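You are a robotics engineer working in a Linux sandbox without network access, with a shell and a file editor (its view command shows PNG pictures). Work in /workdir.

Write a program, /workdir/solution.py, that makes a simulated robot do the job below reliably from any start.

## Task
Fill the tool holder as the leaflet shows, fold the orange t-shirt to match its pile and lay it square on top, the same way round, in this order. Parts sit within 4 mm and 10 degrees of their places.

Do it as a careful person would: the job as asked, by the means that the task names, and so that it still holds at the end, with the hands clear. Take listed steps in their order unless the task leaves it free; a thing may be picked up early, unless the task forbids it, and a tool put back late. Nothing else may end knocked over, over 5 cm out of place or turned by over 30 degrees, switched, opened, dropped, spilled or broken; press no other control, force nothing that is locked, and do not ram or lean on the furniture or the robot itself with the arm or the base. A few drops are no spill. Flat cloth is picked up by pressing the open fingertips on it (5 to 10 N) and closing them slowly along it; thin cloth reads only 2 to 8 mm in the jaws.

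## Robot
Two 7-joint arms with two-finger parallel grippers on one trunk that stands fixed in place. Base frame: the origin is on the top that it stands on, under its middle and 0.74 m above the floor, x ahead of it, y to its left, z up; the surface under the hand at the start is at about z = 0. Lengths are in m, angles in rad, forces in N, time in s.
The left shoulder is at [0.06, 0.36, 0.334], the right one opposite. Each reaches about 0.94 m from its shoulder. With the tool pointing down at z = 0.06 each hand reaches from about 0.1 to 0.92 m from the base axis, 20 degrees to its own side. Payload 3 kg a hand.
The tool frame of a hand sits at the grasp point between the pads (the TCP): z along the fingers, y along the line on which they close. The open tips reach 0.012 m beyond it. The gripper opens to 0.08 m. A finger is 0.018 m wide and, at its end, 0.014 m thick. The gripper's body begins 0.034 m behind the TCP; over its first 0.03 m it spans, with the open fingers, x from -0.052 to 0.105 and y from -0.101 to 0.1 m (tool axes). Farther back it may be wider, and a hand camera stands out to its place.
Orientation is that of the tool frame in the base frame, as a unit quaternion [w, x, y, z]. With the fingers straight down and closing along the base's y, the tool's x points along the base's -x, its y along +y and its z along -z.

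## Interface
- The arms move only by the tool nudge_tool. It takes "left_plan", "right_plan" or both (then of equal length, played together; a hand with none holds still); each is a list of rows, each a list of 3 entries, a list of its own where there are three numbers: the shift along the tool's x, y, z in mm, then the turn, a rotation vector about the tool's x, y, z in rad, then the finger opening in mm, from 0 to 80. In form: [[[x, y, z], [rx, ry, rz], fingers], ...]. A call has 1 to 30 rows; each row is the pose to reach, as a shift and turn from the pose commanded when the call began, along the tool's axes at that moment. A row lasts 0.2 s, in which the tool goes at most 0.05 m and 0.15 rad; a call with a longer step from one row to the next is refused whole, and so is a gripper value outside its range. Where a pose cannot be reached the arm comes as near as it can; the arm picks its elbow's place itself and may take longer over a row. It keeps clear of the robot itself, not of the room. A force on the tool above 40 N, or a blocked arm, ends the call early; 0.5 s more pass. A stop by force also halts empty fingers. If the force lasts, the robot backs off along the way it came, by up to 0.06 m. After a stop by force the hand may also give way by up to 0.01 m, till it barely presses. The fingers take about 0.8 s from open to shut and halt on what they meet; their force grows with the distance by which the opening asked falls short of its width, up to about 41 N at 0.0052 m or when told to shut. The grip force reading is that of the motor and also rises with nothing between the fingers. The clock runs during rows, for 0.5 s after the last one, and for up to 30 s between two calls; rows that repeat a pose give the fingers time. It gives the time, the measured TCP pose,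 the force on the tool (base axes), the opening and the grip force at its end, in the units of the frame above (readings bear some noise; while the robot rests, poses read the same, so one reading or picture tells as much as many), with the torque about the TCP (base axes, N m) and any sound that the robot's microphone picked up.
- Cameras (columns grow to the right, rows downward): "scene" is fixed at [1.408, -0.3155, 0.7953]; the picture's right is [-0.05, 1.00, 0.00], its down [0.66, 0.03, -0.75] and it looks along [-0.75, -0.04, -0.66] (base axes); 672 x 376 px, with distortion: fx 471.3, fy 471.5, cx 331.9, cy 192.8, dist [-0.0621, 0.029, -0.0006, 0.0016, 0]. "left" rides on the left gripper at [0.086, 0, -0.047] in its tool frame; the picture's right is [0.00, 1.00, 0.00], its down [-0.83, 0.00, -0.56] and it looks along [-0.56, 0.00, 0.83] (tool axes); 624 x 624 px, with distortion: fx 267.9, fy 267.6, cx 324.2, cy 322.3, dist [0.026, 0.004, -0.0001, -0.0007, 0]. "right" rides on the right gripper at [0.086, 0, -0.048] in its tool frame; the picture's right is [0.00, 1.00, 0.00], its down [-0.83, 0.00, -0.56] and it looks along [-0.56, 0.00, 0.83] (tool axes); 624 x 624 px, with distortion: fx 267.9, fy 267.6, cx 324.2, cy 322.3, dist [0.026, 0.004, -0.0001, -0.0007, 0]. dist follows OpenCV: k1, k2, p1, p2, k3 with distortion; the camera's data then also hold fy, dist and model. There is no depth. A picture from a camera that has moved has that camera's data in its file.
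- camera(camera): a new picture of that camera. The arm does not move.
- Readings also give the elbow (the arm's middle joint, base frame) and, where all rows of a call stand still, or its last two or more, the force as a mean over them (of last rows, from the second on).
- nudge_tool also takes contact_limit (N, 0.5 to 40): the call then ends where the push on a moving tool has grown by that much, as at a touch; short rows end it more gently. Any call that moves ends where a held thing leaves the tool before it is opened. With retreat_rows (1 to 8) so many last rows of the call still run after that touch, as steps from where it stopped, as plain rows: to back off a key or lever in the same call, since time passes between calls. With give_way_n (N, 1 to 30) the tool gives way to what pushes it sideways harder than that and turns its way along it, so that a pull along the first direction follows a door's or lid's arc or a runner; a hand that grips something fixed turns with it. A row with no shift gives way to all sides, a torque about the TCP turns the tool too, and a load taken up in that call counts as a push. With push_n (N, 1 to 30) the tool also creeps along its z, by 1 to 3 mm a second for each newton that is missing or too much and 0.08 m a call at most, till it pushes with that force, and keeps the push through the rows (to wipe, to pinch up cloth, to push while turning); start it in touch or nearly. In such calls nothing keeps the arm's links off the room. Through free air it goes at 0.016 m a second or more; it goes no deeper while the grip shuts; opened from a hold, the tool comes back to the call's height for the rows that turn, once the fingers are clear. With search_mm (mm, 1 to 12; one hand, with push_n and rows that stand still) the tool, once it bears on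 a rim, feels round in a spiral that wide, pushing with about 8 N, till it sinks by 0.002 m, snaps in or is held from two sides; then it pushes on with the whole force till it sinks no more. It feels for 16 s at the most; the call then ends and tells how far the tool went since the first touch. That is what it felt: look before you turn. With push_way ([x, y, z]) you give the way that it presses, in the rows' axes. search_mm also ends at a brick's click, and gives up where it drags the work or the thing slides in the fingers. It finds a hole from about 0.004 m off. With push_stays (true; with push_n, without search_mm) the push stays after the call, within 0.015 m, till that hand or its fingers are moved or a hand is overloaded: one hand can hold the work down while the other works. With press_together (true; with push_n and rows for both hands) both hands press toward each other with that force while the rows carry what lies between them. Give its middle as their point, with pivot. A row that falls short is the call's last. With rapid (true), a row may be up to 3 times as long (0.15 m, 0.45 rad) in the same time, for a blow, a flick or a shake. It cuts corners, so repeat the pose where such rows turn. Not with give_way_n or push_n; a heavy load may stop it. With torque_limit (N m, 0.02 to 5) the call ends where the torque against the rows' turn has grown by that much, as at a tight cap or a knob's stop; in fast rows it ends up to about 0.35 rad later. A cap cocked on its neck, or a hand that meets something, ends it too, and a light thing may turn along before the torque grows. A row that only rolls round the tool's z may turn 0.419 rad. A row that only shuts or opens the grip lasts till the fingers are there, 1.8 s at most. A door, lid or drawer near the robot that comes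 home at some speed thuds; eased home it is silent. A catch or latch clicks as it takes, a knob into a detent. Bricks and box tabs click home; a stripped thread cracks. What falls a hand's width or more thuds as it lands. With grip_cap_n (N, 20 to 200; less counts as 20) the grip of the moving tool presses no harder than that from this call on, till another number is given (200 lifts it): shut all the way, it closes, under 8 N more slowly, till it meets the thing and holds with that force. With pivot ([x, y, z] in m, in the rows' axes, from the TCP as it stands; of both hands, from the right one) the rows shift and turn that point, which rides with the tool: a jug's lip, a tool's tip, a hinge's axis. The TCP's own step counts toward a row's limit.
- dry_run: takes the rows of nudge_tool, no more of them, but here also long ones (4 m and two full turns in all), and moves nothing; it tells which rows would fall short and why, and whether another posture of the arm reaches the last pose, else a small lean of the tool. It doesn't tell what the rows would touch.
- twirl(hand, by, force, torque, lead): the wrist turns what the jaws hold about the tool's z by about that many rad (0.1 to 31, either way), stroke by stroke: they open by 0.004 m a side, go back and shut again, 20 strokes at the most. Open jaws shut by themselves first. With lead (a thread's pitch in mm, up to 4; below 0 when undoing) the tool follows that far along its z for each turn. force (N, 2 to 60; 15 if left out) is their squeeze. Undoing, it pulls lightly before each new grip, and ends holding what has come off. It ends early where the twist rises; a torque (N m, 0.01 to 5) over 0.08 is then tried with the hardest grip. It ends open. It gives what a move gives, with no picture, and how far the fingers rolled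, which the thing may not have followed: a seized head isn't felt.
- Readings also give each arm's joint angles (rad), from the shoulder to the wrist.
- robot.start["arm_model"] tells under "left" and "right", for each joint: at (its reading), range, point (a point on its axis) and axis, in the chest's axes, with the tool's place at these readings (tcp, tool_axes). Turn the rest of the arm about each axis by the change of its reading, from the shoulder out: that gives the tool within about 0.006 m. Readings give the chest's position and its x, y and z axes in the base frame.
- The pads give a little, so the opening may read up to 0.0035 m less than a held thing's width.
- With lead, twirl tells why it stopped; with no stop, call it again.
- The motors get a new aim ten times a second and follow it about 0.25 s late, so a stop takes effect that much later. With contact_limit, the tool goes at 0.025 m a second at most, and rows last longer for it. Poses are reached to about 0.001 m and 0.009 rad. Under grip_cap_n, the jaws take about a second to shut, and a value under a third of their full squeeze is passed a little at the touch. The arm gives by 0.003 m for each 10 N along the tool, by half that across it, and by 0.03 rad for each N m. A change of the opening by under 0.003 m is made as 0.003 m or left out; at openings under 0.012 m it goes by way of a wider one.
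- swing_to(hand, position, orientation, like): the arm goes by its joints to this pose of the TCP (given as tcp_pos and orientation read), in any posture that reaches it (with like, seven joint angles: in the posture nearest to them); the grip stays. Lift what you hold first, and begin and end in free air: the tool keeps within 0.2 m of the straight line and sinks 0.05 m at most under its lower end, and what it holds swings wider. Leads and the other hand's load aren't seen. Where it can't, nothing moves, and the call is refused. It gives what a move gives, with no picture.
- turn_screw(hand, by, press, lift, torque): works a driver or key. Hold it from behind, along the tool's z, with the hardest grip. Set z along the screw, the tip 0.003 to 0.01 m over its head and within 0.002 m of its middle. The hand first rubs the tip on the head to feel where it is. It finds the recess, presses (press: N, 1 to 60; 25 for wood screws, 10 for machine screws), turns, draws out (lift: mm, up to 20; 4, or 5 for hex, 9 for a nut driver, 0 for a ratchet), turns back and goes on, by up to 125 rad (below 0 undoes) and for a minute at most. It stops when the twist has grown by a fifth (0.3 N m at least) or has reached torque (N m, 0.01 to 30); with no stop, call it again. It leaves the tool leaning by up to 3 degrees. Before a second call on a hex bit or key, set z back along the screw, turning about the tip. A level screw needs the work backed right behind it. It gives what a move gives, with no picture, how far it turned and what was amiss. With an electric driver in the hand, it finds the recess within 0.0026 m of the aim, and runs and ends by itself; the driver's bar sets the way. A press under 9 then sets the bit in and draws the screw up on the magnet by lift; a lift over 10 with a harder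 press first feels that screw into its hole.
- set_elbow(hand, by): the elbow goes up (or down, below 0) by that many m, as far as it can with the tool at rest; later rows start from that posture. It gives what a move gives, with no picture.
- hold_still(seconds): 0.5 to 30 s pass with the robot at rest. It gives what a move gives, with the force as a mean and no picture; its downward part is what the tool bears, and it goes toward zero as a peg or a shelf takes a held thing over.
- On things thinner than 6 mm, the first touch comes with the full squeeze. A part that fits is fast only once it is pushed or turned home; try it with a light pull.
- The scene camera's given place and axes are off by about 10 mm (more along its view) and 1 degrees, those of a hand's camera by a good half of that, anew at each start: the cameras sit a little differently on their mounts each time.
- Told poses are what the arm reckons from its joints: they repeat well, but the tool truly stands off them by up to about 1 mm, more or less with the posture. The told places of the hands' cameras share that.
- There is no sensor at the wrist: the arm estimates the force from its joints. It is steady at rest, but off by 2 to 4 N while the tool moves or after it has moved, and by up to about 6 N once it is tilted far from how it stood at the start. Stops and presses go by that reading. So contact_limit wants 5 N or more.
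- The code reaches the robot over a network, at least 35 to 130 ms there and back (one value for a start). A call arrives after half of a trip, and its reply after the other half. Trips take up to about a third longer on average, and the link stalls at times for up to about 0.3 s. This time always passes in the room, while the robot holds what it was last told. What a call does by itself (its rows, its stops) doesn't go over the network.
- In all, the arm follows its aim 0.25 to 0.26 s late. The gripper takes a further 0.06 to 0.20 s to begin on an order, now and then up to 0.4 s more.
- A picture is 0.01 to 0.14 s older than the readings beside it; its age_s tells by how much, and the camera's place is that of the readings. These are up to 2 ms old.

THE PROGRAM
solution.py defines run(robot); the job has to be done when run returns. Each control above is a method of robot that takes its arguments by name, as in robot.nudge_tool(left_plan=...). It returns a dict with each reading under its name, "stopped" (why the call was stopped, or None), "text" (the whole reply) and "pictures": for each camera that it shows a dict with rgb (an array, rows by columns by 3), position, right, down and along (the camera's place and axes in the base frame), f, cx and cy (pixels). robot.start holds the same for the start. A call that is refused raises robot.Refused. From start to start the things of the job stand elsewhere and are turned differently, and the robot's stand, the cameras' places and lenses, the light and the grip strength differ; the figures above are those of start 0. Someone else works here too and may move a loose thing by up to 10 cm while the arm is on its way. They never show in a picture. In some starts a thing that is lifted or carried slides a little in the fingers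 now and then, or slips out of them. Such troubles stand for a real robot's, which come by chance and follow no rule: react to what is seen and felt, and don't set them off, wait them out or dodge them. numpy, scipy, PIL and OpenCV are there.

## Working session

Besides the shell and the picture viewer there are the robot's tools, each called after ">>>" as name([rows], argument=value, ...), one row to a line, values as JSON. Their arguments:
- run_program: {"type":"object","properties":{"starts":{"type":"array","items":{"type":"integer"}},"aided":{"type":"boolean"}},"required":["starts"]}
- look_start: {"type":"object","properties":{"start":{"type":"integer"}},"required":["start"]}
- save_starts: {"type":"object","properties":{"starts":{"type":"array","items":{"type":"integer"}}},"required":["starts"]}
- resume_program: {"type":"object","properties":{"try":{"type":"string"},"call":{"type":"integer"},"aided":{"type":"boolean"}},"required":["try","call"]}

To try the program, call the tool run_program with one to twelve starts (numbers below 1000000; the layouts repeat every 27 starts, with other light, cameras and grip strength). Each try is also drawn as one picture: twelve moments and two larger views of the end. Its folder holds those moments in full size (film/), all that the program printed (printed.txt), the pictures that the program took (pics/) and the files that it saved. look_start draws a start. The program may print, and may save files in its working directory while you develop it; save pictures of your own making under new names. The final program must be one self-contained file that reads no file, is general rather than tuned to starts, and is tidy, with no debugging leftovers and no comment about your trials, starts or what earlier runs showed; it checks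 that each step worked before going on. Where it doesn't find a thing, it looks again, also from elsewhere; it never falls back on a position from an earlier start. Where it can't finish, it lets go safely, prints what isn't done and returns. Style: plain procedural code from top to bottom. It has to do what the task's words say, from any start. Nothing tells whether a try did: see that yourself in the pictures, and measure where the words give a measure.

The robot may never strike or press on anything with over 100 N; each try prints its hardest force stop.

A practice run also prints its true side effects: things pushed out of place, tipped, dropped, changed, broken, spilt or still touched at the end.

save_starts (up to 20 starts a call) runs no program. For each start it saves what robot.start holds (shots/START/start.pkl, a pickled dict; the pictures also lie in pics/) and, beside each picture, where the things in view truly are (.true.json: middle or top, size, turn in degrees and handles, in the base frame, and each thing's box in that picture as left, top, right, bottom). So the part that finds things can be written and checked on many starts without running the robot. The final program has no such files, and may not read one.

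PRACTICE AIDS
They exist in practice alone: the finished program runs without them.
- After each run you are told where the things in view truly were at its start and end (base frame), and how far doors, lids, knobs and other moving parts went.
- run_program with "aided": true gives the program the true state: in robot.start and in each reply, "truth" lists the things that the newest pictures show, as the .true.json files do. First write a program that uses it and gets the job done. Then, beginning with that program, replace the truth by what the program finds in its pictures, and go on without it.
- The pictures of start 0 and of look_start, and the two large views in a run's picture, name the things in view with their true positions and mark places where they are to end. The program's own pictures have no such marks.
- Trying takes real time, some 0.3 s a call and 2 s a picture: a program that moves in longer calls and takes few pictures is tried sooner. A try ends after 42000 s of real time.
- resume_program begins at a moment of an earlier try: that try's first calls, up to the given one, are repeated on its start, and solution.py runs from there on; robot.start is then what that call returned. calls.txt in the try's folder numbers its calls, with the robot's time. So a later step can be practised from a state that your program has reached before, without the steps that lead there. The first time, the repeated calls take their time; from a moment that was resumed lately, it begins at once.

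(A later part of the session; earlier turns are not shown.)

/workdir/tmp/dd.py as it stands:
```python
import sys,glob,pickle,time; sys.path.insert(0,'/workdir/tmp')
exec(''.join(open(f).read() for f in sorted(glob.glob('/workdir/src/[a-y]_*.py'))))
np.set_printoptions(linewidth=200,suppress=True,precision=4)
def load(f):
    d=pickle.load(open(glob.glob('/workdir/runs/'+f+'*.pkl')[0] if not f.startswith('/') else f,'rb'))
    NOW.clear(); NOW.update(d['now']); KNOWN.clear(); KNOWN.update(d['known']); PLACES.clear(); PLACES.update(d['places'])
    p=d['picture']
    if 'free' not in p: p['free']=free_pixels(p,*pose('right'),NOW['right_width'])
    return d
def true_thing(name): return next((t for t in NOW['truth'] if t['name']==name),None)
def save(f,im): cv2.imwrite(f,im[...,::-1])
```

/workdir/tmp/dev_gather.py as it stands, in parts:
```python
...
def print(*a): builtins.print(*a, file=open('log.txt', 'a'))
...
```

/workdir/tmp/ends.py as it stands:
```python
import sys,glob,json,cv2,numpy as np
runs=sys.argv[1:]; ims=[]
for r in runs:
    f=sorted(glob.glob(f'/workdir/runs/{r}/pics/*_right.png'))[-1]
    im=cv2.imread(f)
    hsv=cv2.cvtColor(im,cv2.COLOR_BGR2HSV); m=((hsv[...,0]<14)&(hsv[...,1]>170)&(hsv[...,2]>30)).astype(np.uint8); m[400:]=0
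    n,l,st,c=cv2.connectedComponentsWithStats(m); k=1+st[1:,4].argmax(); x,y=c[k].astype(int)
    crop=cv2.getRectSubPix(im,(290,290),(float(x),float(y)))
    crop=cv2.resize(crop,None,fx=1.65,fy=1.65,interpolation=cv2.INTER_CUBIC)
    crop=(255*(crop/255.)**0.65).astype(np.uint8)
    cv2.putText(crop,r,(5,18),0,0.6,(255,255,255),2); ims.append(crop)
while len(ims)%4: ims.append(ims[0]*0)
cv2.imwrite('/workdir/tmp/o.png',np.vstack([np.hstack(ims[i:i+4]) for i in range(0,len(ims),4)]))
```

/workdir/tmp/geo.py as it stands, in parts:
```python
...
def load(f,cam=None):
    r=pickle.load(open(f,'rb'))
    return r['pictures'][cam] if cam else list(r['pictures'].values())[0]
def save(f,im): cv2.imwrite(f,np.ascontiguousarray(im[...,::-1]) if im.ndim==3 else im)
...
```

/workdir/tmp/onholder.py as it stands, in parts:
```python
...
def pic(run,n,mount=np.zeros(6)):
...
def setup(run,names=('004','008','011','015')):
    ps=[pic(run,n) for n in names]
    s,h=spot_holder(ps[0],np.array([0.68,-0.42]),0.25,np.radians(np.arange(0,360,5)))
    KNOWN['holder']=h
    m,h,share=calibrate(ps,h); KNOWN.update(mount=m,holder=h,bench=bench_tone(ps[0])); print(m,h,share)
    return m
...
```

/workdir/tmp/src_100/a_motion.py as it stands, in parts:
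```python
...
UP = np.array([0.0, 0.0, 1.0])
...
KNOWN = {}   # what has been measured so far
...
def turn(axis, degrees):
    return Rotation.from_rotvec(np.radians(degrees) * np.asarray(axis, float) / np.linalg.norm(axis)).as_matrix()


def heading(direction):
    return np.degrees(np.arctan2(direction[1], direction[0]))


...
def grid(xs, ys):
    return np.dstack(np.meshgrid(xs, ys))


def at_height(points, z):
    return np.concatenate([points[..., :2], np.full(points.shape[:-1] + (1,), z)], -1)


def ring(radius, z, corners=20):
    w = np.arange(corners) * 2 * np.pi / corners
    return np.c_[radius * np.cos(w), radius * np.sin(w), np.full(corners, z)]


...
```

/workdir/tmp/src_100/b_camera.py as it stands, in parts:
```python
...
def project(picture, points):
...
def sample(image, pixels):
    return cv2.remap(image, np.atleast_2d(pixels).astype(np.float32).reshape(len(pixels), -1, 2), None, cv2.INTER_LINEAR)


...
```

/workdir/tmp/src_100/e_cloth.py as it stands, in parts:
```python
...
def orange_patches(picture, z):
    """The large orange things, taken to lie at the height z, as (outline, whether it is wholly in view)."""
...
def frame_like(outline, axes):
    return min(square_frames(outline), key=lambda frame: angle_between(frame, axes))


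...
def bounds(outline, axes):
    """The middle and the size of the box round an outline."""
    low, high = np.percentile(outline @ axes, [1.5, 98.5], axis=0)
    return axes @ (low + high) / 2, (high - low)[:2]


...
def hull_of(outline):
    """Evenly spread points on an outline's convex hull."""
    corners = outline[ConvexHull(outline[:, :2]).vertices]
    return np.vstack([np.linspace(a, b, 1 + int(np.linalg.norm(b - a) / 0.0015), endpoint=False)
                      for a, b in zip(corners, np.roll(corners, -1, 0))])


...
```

>>> run_program(starts=[166,167,168,169,170,171,172,173,174,175,176,177])

```text
start 166: the program ran to its end; ended at 531 s after 328 calls; force stops 0; side effects: none; picture: runs/102_start166/film.png
truly, at the start (base frame, m): chalk reel middle [0.917, -0.369, 0.016], turned 139.0 degrees; pocket tape middle [0.826, -0.398, 0.015], turned 112.0 degrees; plumb bob middle [0.774, -0.309, 0.013], turned 143.0 degrees; white crayon middle [0.713, -0.285, 0.009], turned 137.0 degrees; black crayon middle [0.685, -0.227, 0.009], turned 123.0 degrees; chalk flask middle [0.882, -0.496, 0.051], turned 157.0 degrees; orange t-shirt middle [0.418, -0.19, 0.002], its own corners (two of the hem, then the upper outer ends) [[0.473, 0.122, 0.002], [0.73, -0.136, 0.003], [0.522, -0.474, 0.003], [0.134, -0.086, 0.003]], the middle of its top edge [0.26, -0.349, 0.002], 100% lying open; tool holder leaflet middle [0.478, -0.733, 0.133], turned 142.0 degrees
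truly, at the end (base frame, m): chalk reel middle [0.766, -0.496, 0.053], turned 135.0 degrees; pocket tape middle [0.687, -0.417, 0.052], turned -12.0 degrees; plumb bob middle [0.67, -0.511, 0.049], turned -45.0 degrees; white crayon middle [0.74, -0.584, 0.064], turned -19.0 degrees; black crayon middle [0.706, -0.551, 0.064], turned -11.0 degrees; chalk flask middle [0.626, -0.471, 0.059], turned 147.0 degrees; orange t-shirt middle [0.174, 0.159, 0.053], its own corners (two of the hem, then the upper outer ends) [[0.079, 0.085, 0.057], [0.059, 0.143, 0.057], [0.143, 0.213, 0.051], [0.13, 0.193, 0.061]], the middle of its top edge [0.075, 0.113, 0.049], 27% lying open; folded orange t-shirt middle [0.173, 0.157, 0.031], turned 114.0 degrees; folded orange t-shirt middle [0.179, 0.153, 0.01], turned 111.0 degrees
The holder is filled and the shirt lies folded on its pile.

start 167: the program ran to its end; ended at 534 s after 338 calls; force stops 0; side effects: none; picture: runs/102_start167/film.png
truly, at the start (base frame, m): chalk reel middle [0.891, -0.337, 0.016], turned 147.0 degrees; pocket tape middle [0.812, -0.389, 0.015], turned 144.0 degrees; plumb bob middle [0.76, -0.316, 0.013], turned 138.0 degrees; white crayon middle [0.713, -0.276, 0.009], turned 137.0 degrees; black crayon middle [0.635, -0.296, 0.009], turned 135.0 degrees; chalk flask middle [0.874, -0.427, 0.051], turned 129.0 degrees; orange t-shirt middle [0.418, -0.19, 0.002], its own corners (two of the hem, then the upper outer ends) [[0.473, 0.122, 0.002], [0.73, -0.136, 0.003], [0.522, -0.474, 0.003], [0.134, -0.086, 0.003]], the middle of its top edge [0.26, -0.349, 0.002], 100% lying open; tool holder leaflet middle [0.521, -0.744, 0.133], turned 118.0 degrees
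truly, at the end (base frame, m): chalk reel middle [0.765, -0.497, 0.053], turned 135.0 degrees; pocket tape middle [0.686, -0.416, 0.052], turned 153.0 degrees; plumb bob middle [0.667, -0.512, 0.049], turned 0.0 degrees; white crayon middle [0.739, -0.584, 0.064], turned -19.0 degrees; black crayon middle [0.706, -0.55, 0.064], turned -3.0 degrees; chalk flask middle [0.626, -0.471, 0.059], turned 111.0 degrees; orange t-shirt middle [0.176, 0.155, 0.052], its own corners (two of the hem, then the upper outer ends) [[0.1, 0.062, 0.051], [0.066, 0.125, 0.051], [0.168, 0.108, 0.047], [0.125, 0.168, 0.058]], the middle of its top edge [0.075, 0.098, 0.05], 28% lying open; folded orange t-shirt middle [0.167, 0.159, 0.031], turned 120.0 degrees; folded orange t-shirt middle [0.171, 0.157, 0.01], turned 118.0 degrees
The holder is filled and the shirt lies folded on its pile.

start 168: the program ran to its end; ended at 531 s after 341 calls; force stops 0; side effects: none; picture: runs/102_start168/film.png
truly, at the start (base frame, m): chalk reel middle [0.949, -0.332, 0.016], turned 126.0 degrees; pocket tape middle [0.844, -0.376, 0.015], turned 126.0 degrees; plumb bob middle [0.795, -0.298, 0.013], turned 125.0 degrees; white crayon middle [0.74, -0.251, 0.009], turned 135.0 degrees; black crayon middle [0.676, -0.253, 0.009], turned 134.0 degrees; chalk flask middle [0.918, -0.465, 0.051], turned 134.0 degrees; orange t-shirt middle [0.453, -0.155, 0.002], its own corners (two of the hem, then the upper outer ends) [[0.508, 0.158, 0.002], [0.766, -0.1, 0.003], [0.558, -0.439, 0.003], [0.169, -0.051, 0.003]], the middle of its top edge [0.295, -0.313, 0.002], 100% lying open; tool holder leaflet middle [0.66, -0.696, 0.133], turned 141.0 degrees
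truly, at the end (base frame, m): chalk reel middle [0.801, -0.461, 0.053], turned 135.0 degrees; pocket tape middle [0.72, -0.382, 0.052], turned -60.0 degrees; plumb bob middle [0.705, -0.477, 0.049], turned 0.0 degrees; white crayon middle [0.775, -0.548, 0.064], turned -3.0 degrees; black crayon middle [0.742, -0.515, 0.064], turned -11.0 degrees; chalk flask middle [0.662, -0.435, 0.059], turned 124.0 degrees; orange t-shirt middle [0.165, 0.16, 0.053], its own corners (two of the hem, then the upper outer ends) [[0.113, 0.053, 0.052], [0.071, 0.095, 0.051], [0.119, 0.19, 0.05], [0.11, 0.157, 0.063]], the middle of its top edge [0.097, 0.068, 0.049], 28% lying open; folded orange t-shirt middle [0.156, 0.162, 0.031], turned 143.0 degrees; folded orange t-shirt middle [0.163, 0.155, 0.01], turned 140.0 degrees
The holder is filled and the shirt lies folded on its pile.

start 169: the program ran to its end; ended at 601 s after 370 calls; force stops 0; side effects: none; picture: runs/102_start169/film.png
truly, at the start (base frame, m): chalk reel middle [0.879, -0.31, 0.016], turned 119.0 degrees; pocket tape middle [0.826, -0.38, 0.015], turned 128.0 degrees; plumb bob middle [0.764, -0.343, 0.013], turned 133.0 degrees; white crayon middle [0.68, -0.335, 0.009], turned 123.0 degrees; black crayon middle [0.61, -0.294, 0.009], turned 129.0 degrees; chalk flask middle [0.902, -0.42, 0.051], turned 171.0 degrees; orange t-shirt middle [0.418, -0.19, 0.002], its own corners (two of the hem, then the upper outer ends) [[0.473, 0.122, 0.002], [0.73, -0.136, 0.003], [0.522, -0.474, 0.003], [0.134, -0.086, 0.003]], the middle of its top edge [0.259, -0.349, 0.002], 100% lying open; tool holder leaflet middle [0.473, -0.727, 0.133], turned 125.0 degrees
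truly, at the end (base frame, m): chalk reel middle [0.765, -0.497, 0.053], turned 136.0 degrees; pocket tape middle [0.687, -0.418, 0.052], turned 29.0 degrees; plumb bob middle [0.669, -0.513, 0.049], turned 1.0 degrees; white crayon middle [0.739, -0.584, 0.064], turned -3.0 degrees; black crayon middle [0.706, -0.55, 0.064], turned -3.0 degrees; chalk flask middle [0.626, -0.471, 0.059], turned 131.0 degrees; orange t-shirt middle [0.17, 0.162, 0.052], its own corners (two of the hem, then the upper outer ends) [[0.102, 0.067, 0.052], [0.045, 0.146, 0.051], [0.17, 0.124, 0.047], [0.114, 0.166, 0.053]], the middle of its top edge [0.07, 0.101, 0.05], 28% lying open; folded orange t-shirt middle [0.166, 0.161, 0.031], turned 124.0 degrees; folded orange t-shirt middle [0.166, 0.164, 0.01], turned 122.0 degrees
The holder is filled and the shirt lies folded on its pile.

start 170: the program ran to its end; ended at 556 s after 339 calls; force stops 0; side effects: none; picture: runs/102_start170/film.png
truly, at the start (base frame, m): chalk reel middle [0.884, -0.314, 0.016], turned 128.0 degrees; pocket tape middle [0.82, -0.381, 0.015], turned 156.0 degrees; plumb bob middle [0.759, -0.321, 0.013], turned 127.0 degrees; white crayon middle [0.678, -0.322, 0.009], turned 124.0 degrees; black crayon middle [0.698, -0.199, 0.009], turned 127.0 degrees; chalk flask middle [0.898, -0.471, 0.051], turned 151.0 degrees; orange t-shirt middle [0.418, -0.19, 0.002], its own corners (two of the hem, then the upper outer ends) [[0.473, 0.122, 0.002], [0.73, -0.136, 0.003], [0.522, -0.474, 0.003], [0.134, -0.086, 0.003]], the middle of its top edge [0.259, -0.349, 0.002], 100% lying open; tool holder leaflet middle [0.661, -0.74, 0.133], turned 140.0 degrees
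truly, at the end (base frame, m): chalk reel middle [0.766, -0.498, 0.053], turned 136.0 degrees; pocket tape middle [0.686, -0.417, 0.052], turned 22.0 degrees; plumb bob middle [0.669, -0.511, 0.048], turned -45.0 degrees; white crayon middle [0.739, -0.583, 0.064], turned -18.0 degrees; black crayon middle [0.706, -0.551, 0.064], turned -19.0 degrees; chalk flask middle [0.626, -0.471, 0.059], turned 108.0 degrees; orange t-shirt middle [0.253, 0.147, 0.052], its own corners (two of the hem, then the upper outer ends) [[0.208, 0.042, 0.058], [0.151, 0.102, 0.051], [0.192, 0.169, 0.051], [0.195, 0.146, 0.059]], the middle of its top edge [0.174, 0.061, 0.049], 29% lying open; folded orange t-shirt middle [0.249, 0.146, 0.031], turned 137.0 degrees; folded orange t-shirt middle [0.254, 0.144, 0.01], turned 135.0 degrees
The holder is filled and the shirt lies folded on its pile.

start 171: the program ran to its end; ended at 528 s after 331 calls; force stops 0; side effects: none; picture: runs/102_start171/film.png
truly, at the start (base frame, m): chalk reel middle [0.866, -0.313, 0.016], turned 130.0 degrees; pocket tape middle [0.817, -0.407, 0.015], turned 144.0 degrees; plumb bob middle [0.759, -0.342, 0.013], turned 129.0 degrees; white crayon middle [0.686, -0.307, 0.009], turned 131.0 degrees; black crayon middle [0.668, -0.237, 0.009], turned 139.0 degrees; chalk flask middle [0.885, -0.483, 0.051], turned 151.0 degrees; orange t-shirt middle [0.418, -0.19, 0.002], its own corners (two of the hem, then the upper outer ends) [[0.473, 0.122, 0.002], [0.73, -0.136, 0.003], [0.522, -0.474, 0.003], [0.134, -0.086, 0.003]], the middle of its top edge [0.259, -0.349, 0.002], 100% lying open; tool holder leaflet middle [0.567, -0.733, 0.133], turned 127.0 degrees
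truly, at the end (base frame, m): chalk reel middle [0.765, -0.496, 0.053], turned 135.0 degrees; pocket tape middle [0.687, -0.418, 0.052], turned 55.0 degrees; plumb bob middle [0.668, -0.514, 0.049], turned 0.0 degrees; white crayon middle [0.738, -0.583, 0.064], turned -3.0 degrees; black crayon middle [0.706, -0.55, 0.064], turned -3.0 degrees; chalk flask middle [0.626, -0.469, 0.059], turned 120.0 degrees; orange t-shirt middle [0.168, 0.145, 0.053], its own corners (two of the hem, then the upper outer ends) [[0.135, 0.032, 0.05], [0.081, 0.069, 0.049], [0.113, 0.181, 0.052], [0.113, 0.134, 0.061]], the middle of its top edge [0.107, 0.045, 0.05], 28% lying open; folded orange t-shirt middle [0.168, 0.142, 0.031], turned 150.0 degrees; folded orange t-shirt middle [0.176, 0.136, 0.01], turned 147.0 degrees
The holder is filled and the shirt lies folded on its pile.

start 172: the program ran to its end; ended at 562 s after 339 calls; force stops 0; side effects: none; picture: runs/102_start172/film.png
truly, at the start (base frame, m): chalk reel middle [0.861, -0.289, 0.016], turned 144.0 degrees; pocket tape middle [0.837, -0.404, 0.015], turned 118.0 degrees; plumb bob middle [0.75, -0.335, 0.013], turned 138.0 degrees; white crayon middle [0.744, -0.264, 0.009], turned 130.0 degrees; black crayon middle [0.652, -0.271, 0.009], turned 155.0 degrees; chalk flask middle [0.866, -0.541, 0.051], turned 138.0 degrees; orange t-shirt middle [0.418, -0.19, 0.002], its own corners (two of the hem, then the upper outer ends) [[0.473, 0.122, 0.002], [0.73, -0.136, 0.003], [0.522, -0.474, 0.003], [0.134, -0.086, 0.003]], the middle of its top edge [0.26, -0.349, 0.002], 100% lying open; tool holder leaflet middle [0.452, -0.74, 0.133], turned 141.0 degrees
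truly, at the end (base frame, m): chalk reel middle [0.765, -0.496, 0.053], turned 136.0 degrees; pocket tape middle [0.685, -0.417, 0.052], turned 113.0 degrees; plumb bob middle [0.668, -0.514, 0.049], turned -31.0 degrees; white crayon middle [0.739, -0.583, 0.064], turned -2.0 degrees; black crayon middle [0.706, -0.551, 0.064], turned -3.0 degrees; chalk flask middle [0.627, -0.47, 0.059], turned 120.0 degrees; orange t-shirt middle [0.172, 0.152, 0.052], its own corners (two of the hem, then the upper outer ends) [[0.132, 0.041, 0.058], [0.082, 0.082, 0.058], [0.146, 0.121, 0.047], [0.118, 0.151, 0.055]], the middle of its top edge [0.104, 0.06, 0.053], 27% lying open; folded orange t-shirt middle [0.17, 0.148, 0.031], turned 144.0 degrees; folded orange t-shirt middle [0.177, 0.141, 0.01], turned 141.0 degrees
The holder is filled and the shirt lies folded on its pile.

start 173: the program ran to its end; ended at 543 s after 333 calls; force stops 0; side effects: none; picture: runs/102_start173/film.png
truly, at the start (base frame, m): chalk reel middle [0.9, -0.365, 0.016], turned 123.0 degrees; pocket tape middle [0.798, -0.385, 0.015], turned 141.0 degrees; plumb bob middle [0.785, -0.292, 0.013], turned 140.0 degrees; white crayon middle [0.729, -0.274, 0.009], turned 132.0 degrees; black crayon middle [0.624, -0.295, 0.009], turned 116.0 degrees; chalk flask middle [0.878, -0.486, 0.051], turned 130.0 degrees; orange t-shirt middle [0.418, -0.19, 0.002], its own corners (two of the hem, then the upper outer ends) [[0.473, 0.122, 0.002], [0.73, -0.136, 0.003], [0.522, -0.474, 0.003], [0.134, -0.086, 0.003]], the middle of its top edge [0.26, -0.349, 0.002], 100% lying open; folded orange t-shirt middle [0.176, 0.186, 0.031], turned 120.0 degrees
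truly, at the end (base frame, m): chalk reel middle [0.766, -0.496, 0.053], turned 135.0 degrees; pocket tape middle [0.687, -0.417, 0.052], turned 44.0 degrees; plumb bob middle [0.668, -0.512, 0.049], turned -29.0 degrees; white crayon middle [0.739, -0.583, 0.064], turned -3.0 degrees; black crayon middle [0.706, -0.55, 0.064], turned -11.0 degrees; chalk flask middle [0.626, -0.471, 0.059], turned 89.0 degrees; orange t-shirt middle [0.182, 0.184, 0.053], its own corners (two of the hem, then the upper outer ends) [[0.099, 0.103, 0.056], [0.075, 0.158, 0.056], [0.165, 0.13, 0.052], [0.132, 0.208, 0.054]], the middle of its top edge [0.083, 0.13, 0.053], 27% lying open; folded orange t-shirt middle [0.176, 0.186, 0.031], turned 120.0 degrees; folded orange t-shirt middle [0.178, 0.186, 0.01], turned 117.0 degrees
The holder is filled and the shirt lies folded on its pile.

start 174: the program ran to its end; ended at 609 s after 369 calls; force stops 0; side effects: crew tee is still touched; picture: runs/102_start174/film.png
truly, at the start (base frame, m): chalk reel middle [0.878, -0.307, 0.016], turned 147.0 degrees; pocket tape middle [0.844, -0.413, 0.015], turned 114.0 degrees; plumb bob middle [0.743, -0.328, 0.013], turned 134.0 degrees; white crayon middle [0.683, -0.315, 0.009], turned 127.0 degrees; black crayon middle [0.712, -0.212, 0.009], turned 139.0 degrees; chalk flask middle [0.903, -0.454, 0.051], turned 130.0 degrees; orange t-shirt middle [0.418, -0.19, 0.002], its own corners (two of the hem, then the upper outer ends) [[0.473, 0.122, 0.002], [0.73, -0.136, 0.003], [0.522, -0.474, 0.003], [0.134, -0.086, 0.003]], the middle of its top edge [0.26, -0.349, 0.002], 100% lying open
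truly, at the end (base frame, m): chalk reel middle [0.766, -0.496, 0.053], turned 135.0 degrees; pocket tape middle [0.686, -0.417, 0.052], turned 18.0 degrees; plumb bob middle [0.667, -0.513, 0.049], turned 30.0 degrees; white crayon middle [0.739, -0.584, 0.064], turned -19.0 degrees; black crayon middle [0.706, -0.55, 0.064], turned -3.0 degrees; chalk flask middle [0.625, -0.47, 0.059], turned 81.0 degrees; orange t-shirt middle [0.193, 0.205, 0.053], its own corners (two of the hem, then the upper outer ends) [[0.111, 0.111, 0.053], [0.089, 0.158, 0.052], [0.149, 0.278, 0.051], [0.152, 0.215, 0.063]], the middle of its top edge [0.107, 0.134, 0.049], 27% lying open; folded orange t-shirt middle [0.193, 0.2, 0.01], turned 127.0 degrees
The holder is filled and the shirt lies folded on its pile.

start 175: the program ran to its end; ended at 571 s after 352 calls; force stops 0; side effects: none; picture: runs/102_start175/film.png
truly, at the start (base frame, m): chalk reel middle [0.888, -0.34, 0.016], turned 153.0 degrees; pocket tape middle [0.791, -0.383, 0.015], turned 123.0 degrees; plumb bob middle [0.745, -0.33, 0.013], turned 127.0 degrees; white crayon middle [0.724, -0.278, 0.009], turned 128.0 degrees; black crayon middle [0.603, -0.312, 0.009], turned 123.0 degrees; chalk flask middle [0.841, -0.451, 0.051], turned 129.0 degrees; orange t-shirt middle [0.418, -0.19, 0.002], its own corners (two of the hem, then the upper outer ends) [[0.473, 0.122, 0.002], [0.73, -0.136, 0.003], [0.522, -0.474, 0.003], [0.134, -0.086, 0.003]], the middle of its top edge [0.26, -0.349, 0.002], 100% lying open
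truly, at the end (base frame, m): chalk reel middle [0.765, -0.497, 0.053], turned 135.0 degrees; pocket tape middle [0.685, -0.418, 0.052], turned 152.0 degrees; plumb bob middle [0.668, -0.514, 0.049], turned 0.0 degrees; white crayon middle [0.738, -0.584, 0.064], turned -3.0 degrees; black crayon middle [0.705, -0.55, 0.064], turned -11.0 degrees; chalk flask middle [0.626, -0.471, 0.059], turned 116.0 degrees; orange t-shirt middle [0.228, 0.156, 0.053], its own corners (two of the hem, then the upper outer ends) [[0.164, 0.054, 0.05], [0.132, 0.093, 0.052], [0.183, 0.21, 0.051], [0.171, 0.164, 0.06]], the middle of its top edge [0.149, 0.073, 0.049], 27% lying open; folded orange t-shirt middle [0.226, 0.151, 0.031], turned 134.0 degrees; folded orange t-shirt middle [0.23, 0.152, 0.01], turned 132.0 degrees
The holder is filled and the shirt lies folded on its pile.

start 176: the program ran to its end; ended at 590 s after 352 calls; force stops 0; side effects: none; picture: runs/102_start176/film.png
truly, at the start (base frame, m): chalk reel middle [0.909, -0.362, 0.016], turned 139.0 degrees; pocket tape middle [0.816, -0.406, 0.015], turned 141.0 degrees; plumb bob middle [0.754, -0.33, 0.013], turned 120.0 degrees; white crayon middle [0.737, -0.265, 0.009], turned 141.0 degrees; black crayon middle [0.706, -0.221, 0.009], turned 146.0 degrees; chalk flask middle [0.847, -0.463, 0.051], turned 137.0 degrees; orange t-shirt middle [0.418, -0.19, 0.002], its own corners (two of the hem, then the upper outer ends) [[0.473, 0.122, 0.002], [0.73, -0.136, 0.003], [0.522, -0.474, 0.003], [0.134, -0.086, 0.003]], the middle of its top edge [0.259, -0.349, 0.002], 100% lying open; folded orange t-shirt middle [0.208, 0.157, 0.031], turned 152.0 degrees
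truly, at the end (base frame, m): chalk reel middle [0.765, -0.496, 0.053], turned 136.0 degrees; pocket tape middle [0.687, -0.418, 0.052], turned -75.0 degrees; plumb bob middle [0.668, -0.512, 0.049], turned -44.0 degrees; white crayon middle [0.739, -0.584, 0.064], turned -26.0 degrees; black crayon middle [0.706, -0.551, 0.064], turned -3.0 degrees; chalk flask middle [0.627, -0.471, 0.059], turned 57.0 degrees; orange t-shirt middle [0.218, 0.161, 0.052], its own corners (two of the hem, then the upper outer ends) [[0.198, 0.045, 0.05], [0.138, 0.077, 0.052], [0.242, 0.125, 0.047], [0.165, 0.148, 0.055]], the middle of its top edge [0.158, 0.059, 0.05], 28% lying open; folded orange t-shirt middle [0.206, 0.158, 0.031], turned 152.0 degrees; folded orange t-shirt middle [0.216, 0.151, 0.01], turned 149.0 degrees
The holder is filled and the shirt lies folded on its pile.

start 177: the program ran to its end; ended at 591 s after 388 calls; force stops 0; side effects: none; picture: runs/102_start177/film.png
truly, at the start (base frame, m): chalk reel middle [0.901, -0.333, 0.016], turned 120.0 degrees; pocket tape middle [0.806, -0.365, 0.015], turned 140.0 degrees; plumb bob middle [0.75, -0.328, 0.013], turned 131.0 degrees; white crayon middle [0.727, -0.279, 0.009], turned 128.0 degrees; black crayon middle [0.621, -0.283, 0.009], turned 127.0 degrees; chalk flask middle [0.868, -0.43, 0.051], turned 115.0 degrees; orange t-shirt middle [0.418, -0.19, 0.002], its own corners (two of the hem, then the upper outer ends) [[0.473, 0.122, 0.002], [0.73, -0.136, 0.003], [0.522, -0.474, 0.003], [0.134, -0.086, 0.003]], the middle of its top edge [0.26, -0.349, 0.002], 100% lying open; tool holder leaflet middle [0.541, -0.692, 0.133], turned 139.0 degrees
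truly, at the end (base frame, m): chalk reel middle [0.766, -0.495, 0.053], turned 135.0 degrees; pocket tape middle [0.687, -0.416, 0.052], turned 32.0 degrees; plumb bob middle [0.668, -0.511, 0.049], turned -30.0 degrees; white crayon middle [0.74, -0.584, 0.064], turned -3.0 degrees; black crayon middle [0.705, -0.55, 0.064], turned -3.0 degrees; chalk flask middle [0.626, -0.471, 0.059], turned 89.0 degrees; orange t-shirt middle [0.195, 0.141, 0.053], its own corners (two of the hem, then the upper outer ends) [[0.139, 0.035, 0.057], [0.103, 0.077, 0.052], [0.167, 0.158, 0.051], [0.176, 0.099, 0.05]], the middle of its top edge [0.121, 0.055, 0.05], 27% lying open; folded orange t-shirt middle [0.192, 0.143, 0.031], turned 138.0 degrees; folded orange t-shirt middle [0.196, 0.14, 0.01], turned 136.0 degrees
The holder is filled and the shirt lies folded on its pile.
```

```bash
cd /workdir; cmp solution.py tmp/final_102.py && echo same; python3 tmp/ends.py $(ls runs | grep ^102_)
```

```text
same
```

View /workdir/tmp/o.png

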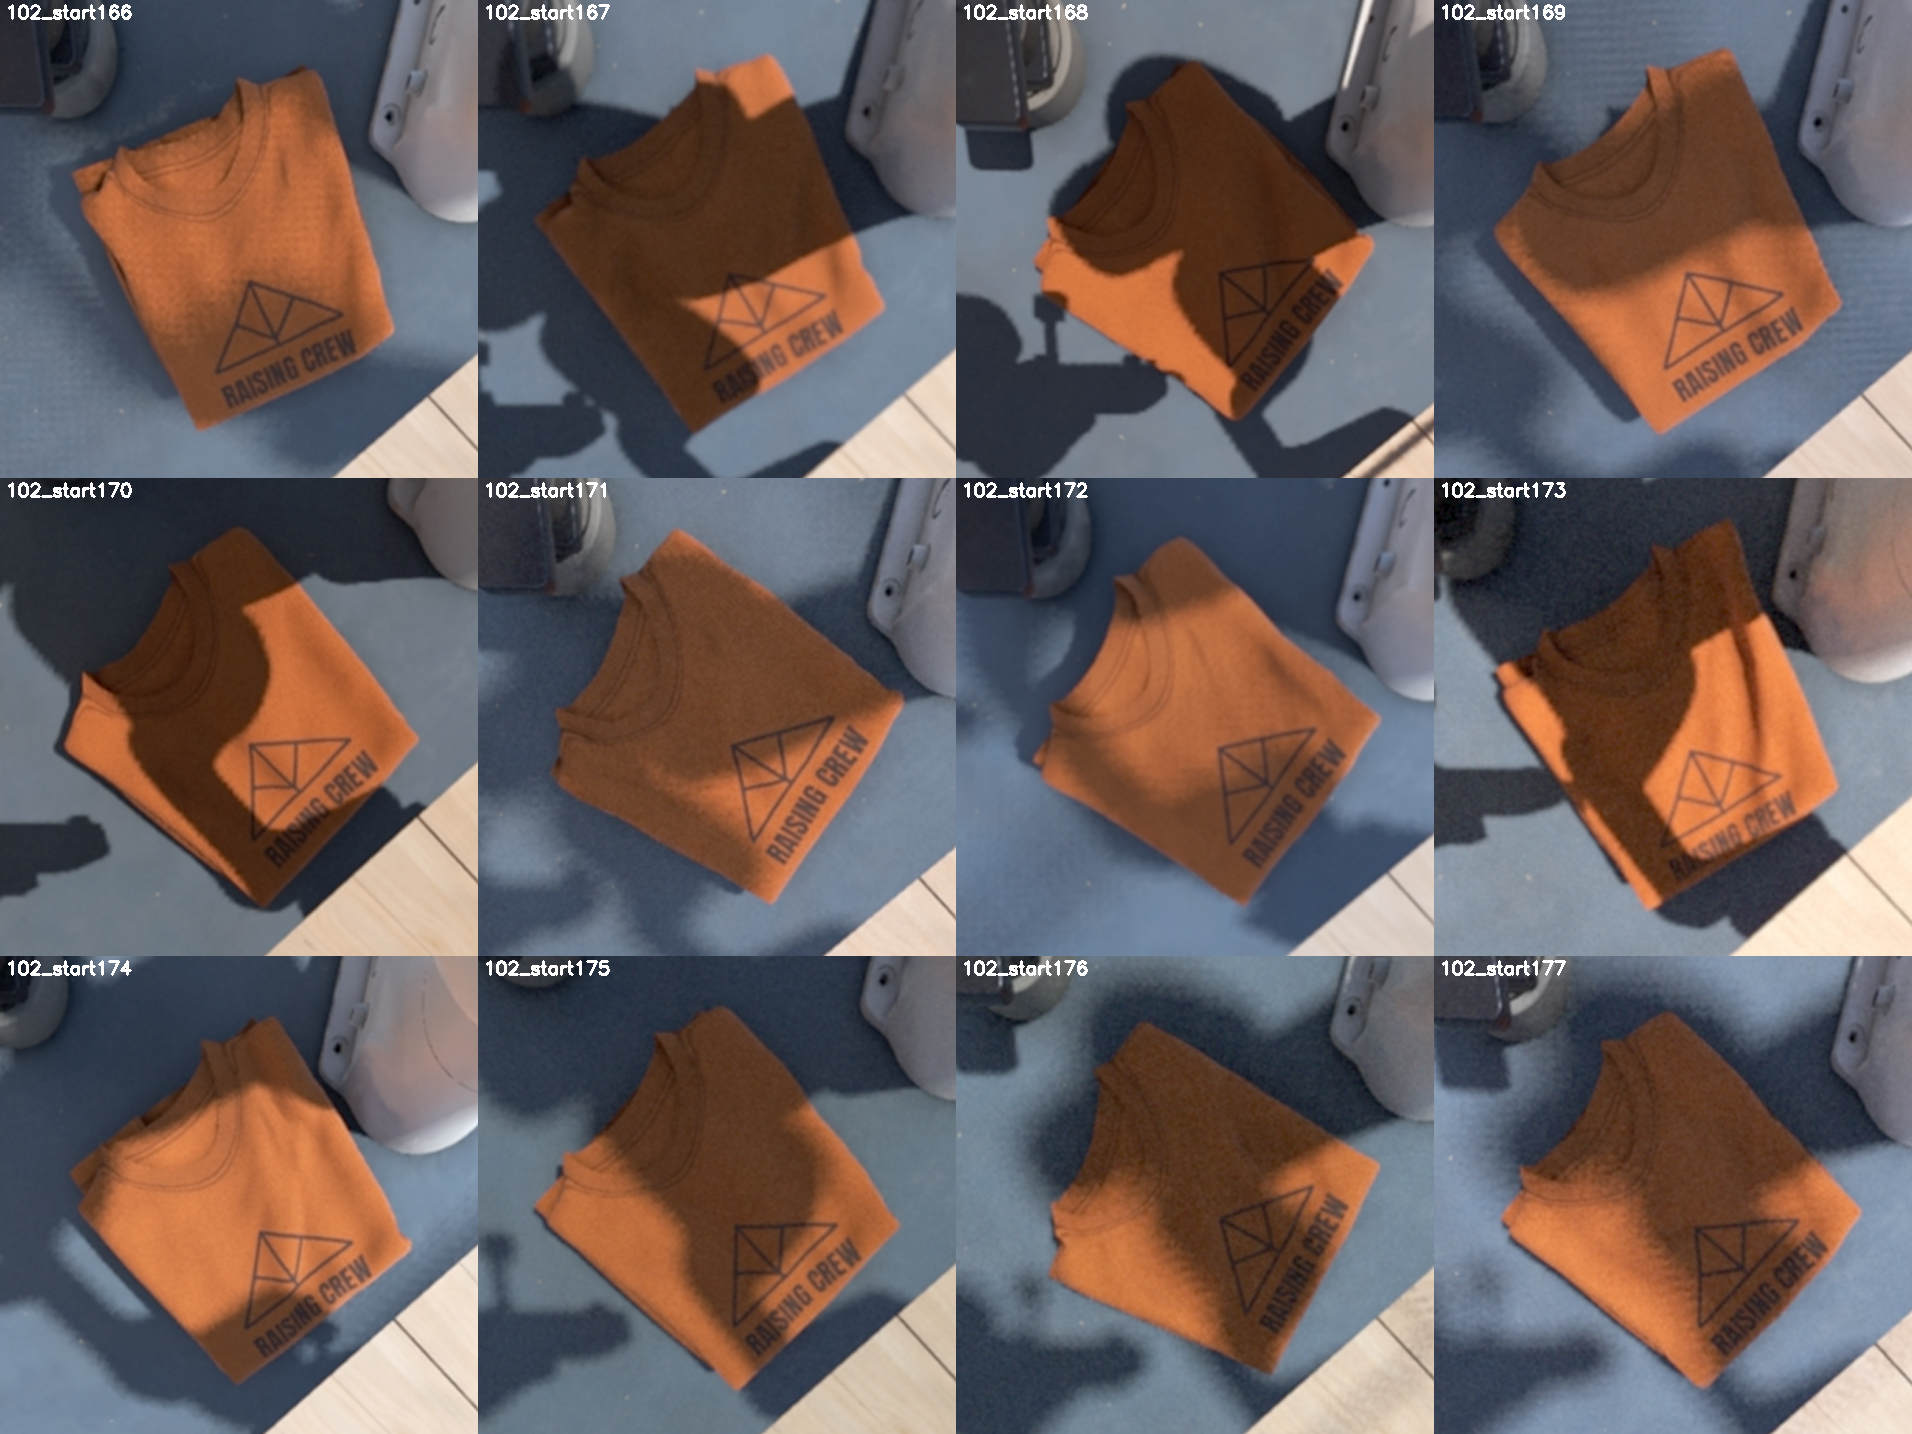

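View /workdir/runs/102_start174/film.png

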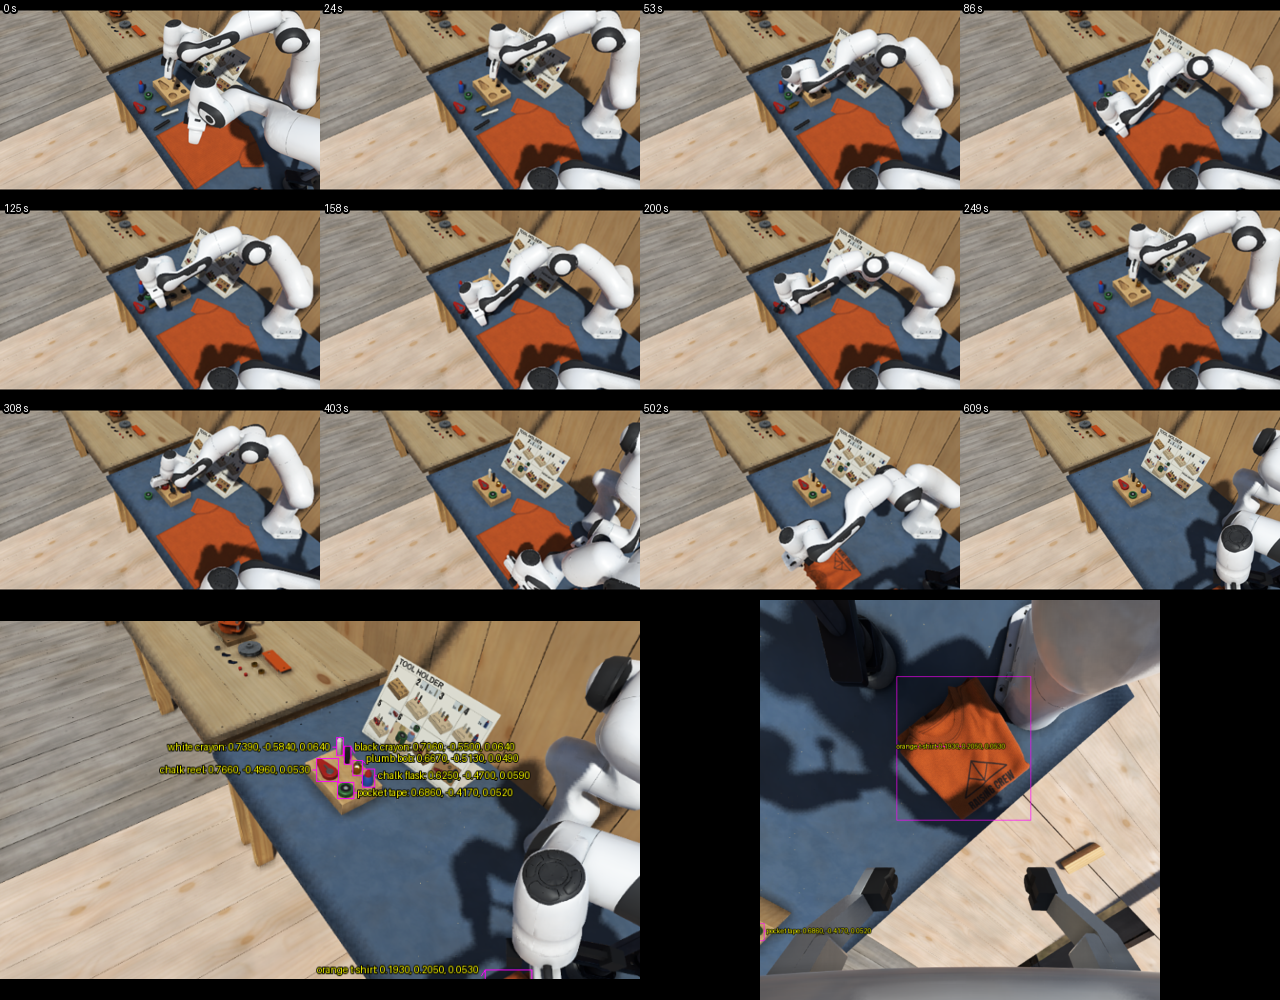

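```bash
cd /workdir; cat > tmp/gap.py <<'E'
import runpy,glob,sys,os,numpy as np,cv2,pickle
g=runpy.run_path('/workdir/tmp/onholder.py',run_name='x'); globals().update({k:v for k,v in g.items() if not k.startswith('__')})
S=np.array([0.06,0.36,0]); ims=[]
for r in sys.argv[1:]:
    names=[os.path.basename(f)[:-10] for f in sorted(glob.glob(f'/workdir/runs/{r}/pics/*_right.png'),key=lambda f:int(os.path.basename(f)[:-10]))]
    cachef=f'/workdir/tmp/cal_{r}.pkl'
    if os.path.exists(cachef): KNOWN.update(pickle.load(open(cachef,'rb')))
    else:
        setup(r,names[1:5]); pickle.dump(dict(KNOWN),open(cachef,'wb'))
    p=pic(r,names[-1],KNOWN['mount'])
    o=min((o for o,_ in orange_patches(p,0.052)),key=lambda o:np.linalg.norm(o.mean(0)-[0.2,0.16,0]))
    d=np.linalg.norm((o-S)[:,:2],axis=1); k=d.argmin()
    sq=frame_like(hull_of(o),turn(UP,45))
    print(r,'layout',int(r.split('start')[1])%27,'theta %.0f'%heading(sq[:,1]),'nearest %.4f'%d[k],(o[k]-S)[:2].round(3),'support %.4f'%((S-o)@sq[:,1]).min(),'size',bounds(o,sq)[1].round(3))
    pts=at_height(grid(np.arange(-0.12,0.24,0.001),np.arange(0.04,-0.26,-0.001))+S[:2],0.0)
    im=(255*(sample(p['rgb'],project(p,pts))/255.)**0.65).astype(np.uint8).copy()
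    px=lambda q:np.c_[(q[:,0]-S[0]+0.12)*1000,(0.04-q[:,1]+S[1])*1000].astype(np.int32)
    cv2.polylines(im,[px(o)],True,(0,255,0),1)
    for rad in (0.08,0.1): cv2.polylines(im,[px(S+ring(rad,0,80))],True,(255,255,0),1)
    cv2.putText(im,r,(3,290),0,0.5,(255,255,255),1); ims.append(im)
while len(ims)%4: ims.append(ims[0]*0)
save('/workdir/tmp/o.png',cv2.resize(np.vstack([np.hstack(ims[i:i+4]) for i in range(0,len(ims),4)]),None,fx=1.3,fy=1.3))
E
python3 tmp/gap.py 102_start174 102_start173 102_start168 102_start171 102_start166 100_start161 100_start157 100_start158 099_start135 099_start141 099_start153 099_start130 | grep layout; ls runs | grep -E "start(12|39|66|93|120|147)$"
```

```text
102_start174 layout 12 theta 128 nearest 0.0950 [ 0.056 -0.077] support 0.0949 size [0.234 0.222]
102_start173 layout 11 theta 120 nearest 0.1082 [ 0.059 -0.091] support 0.1043 size [0.237 0.218]
102_start168 layout 6 theta 143 nearest 0.1046 [ 0.084 -0.062] support 0.0964 size [0.24  0.222]
102_start171 layout 9 theta 148 nearest 0.1052 [ 0.074 -0.074] support 0.0984 size [0.242 0.217]
102_start166 layout 4 theta 114 nearest 0.1260 [ 0.039 -0.12 ] support 0.1246 size [0.235 0.21 ]
100_start161 layout 26 theta 116 nearest 0.1055 [ 0.038 -0.098] support 0.1046 size [0.243 0.221]
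100_start157 layout 22 theta 145 nearest 0.1019 [ 0.08  -0.063] support 0.0949 size [0.243 0.217]
100_start158 layout 23 theta 125 nearest 0.1341 [ 0.064 -0.118] support 0.1318 size [0.236 0.222]
099_start135 layout 0 theta 136 nearest 0.1007 [ 0.068 -0.074] support 0.0933 size [0.239 0.223]
099_start141 layout 6 theta 143 nearest 0.1059 [ 0.082 -0.068] support 0.0938 size [0.241 0.222]
099_start153 layout 18 theta 112 nearest 0.1042 [ 0.04  -0.096] support 0.1042 size [0.243 0.222]
099_start130 layout 22 theta 145 nearest 0.1031 [ 0.077 -0.069] support 0.0927 size [0.237 0.215]
016_start12
034_start12
035_start12
037_start12
056_start39
060_start66
```

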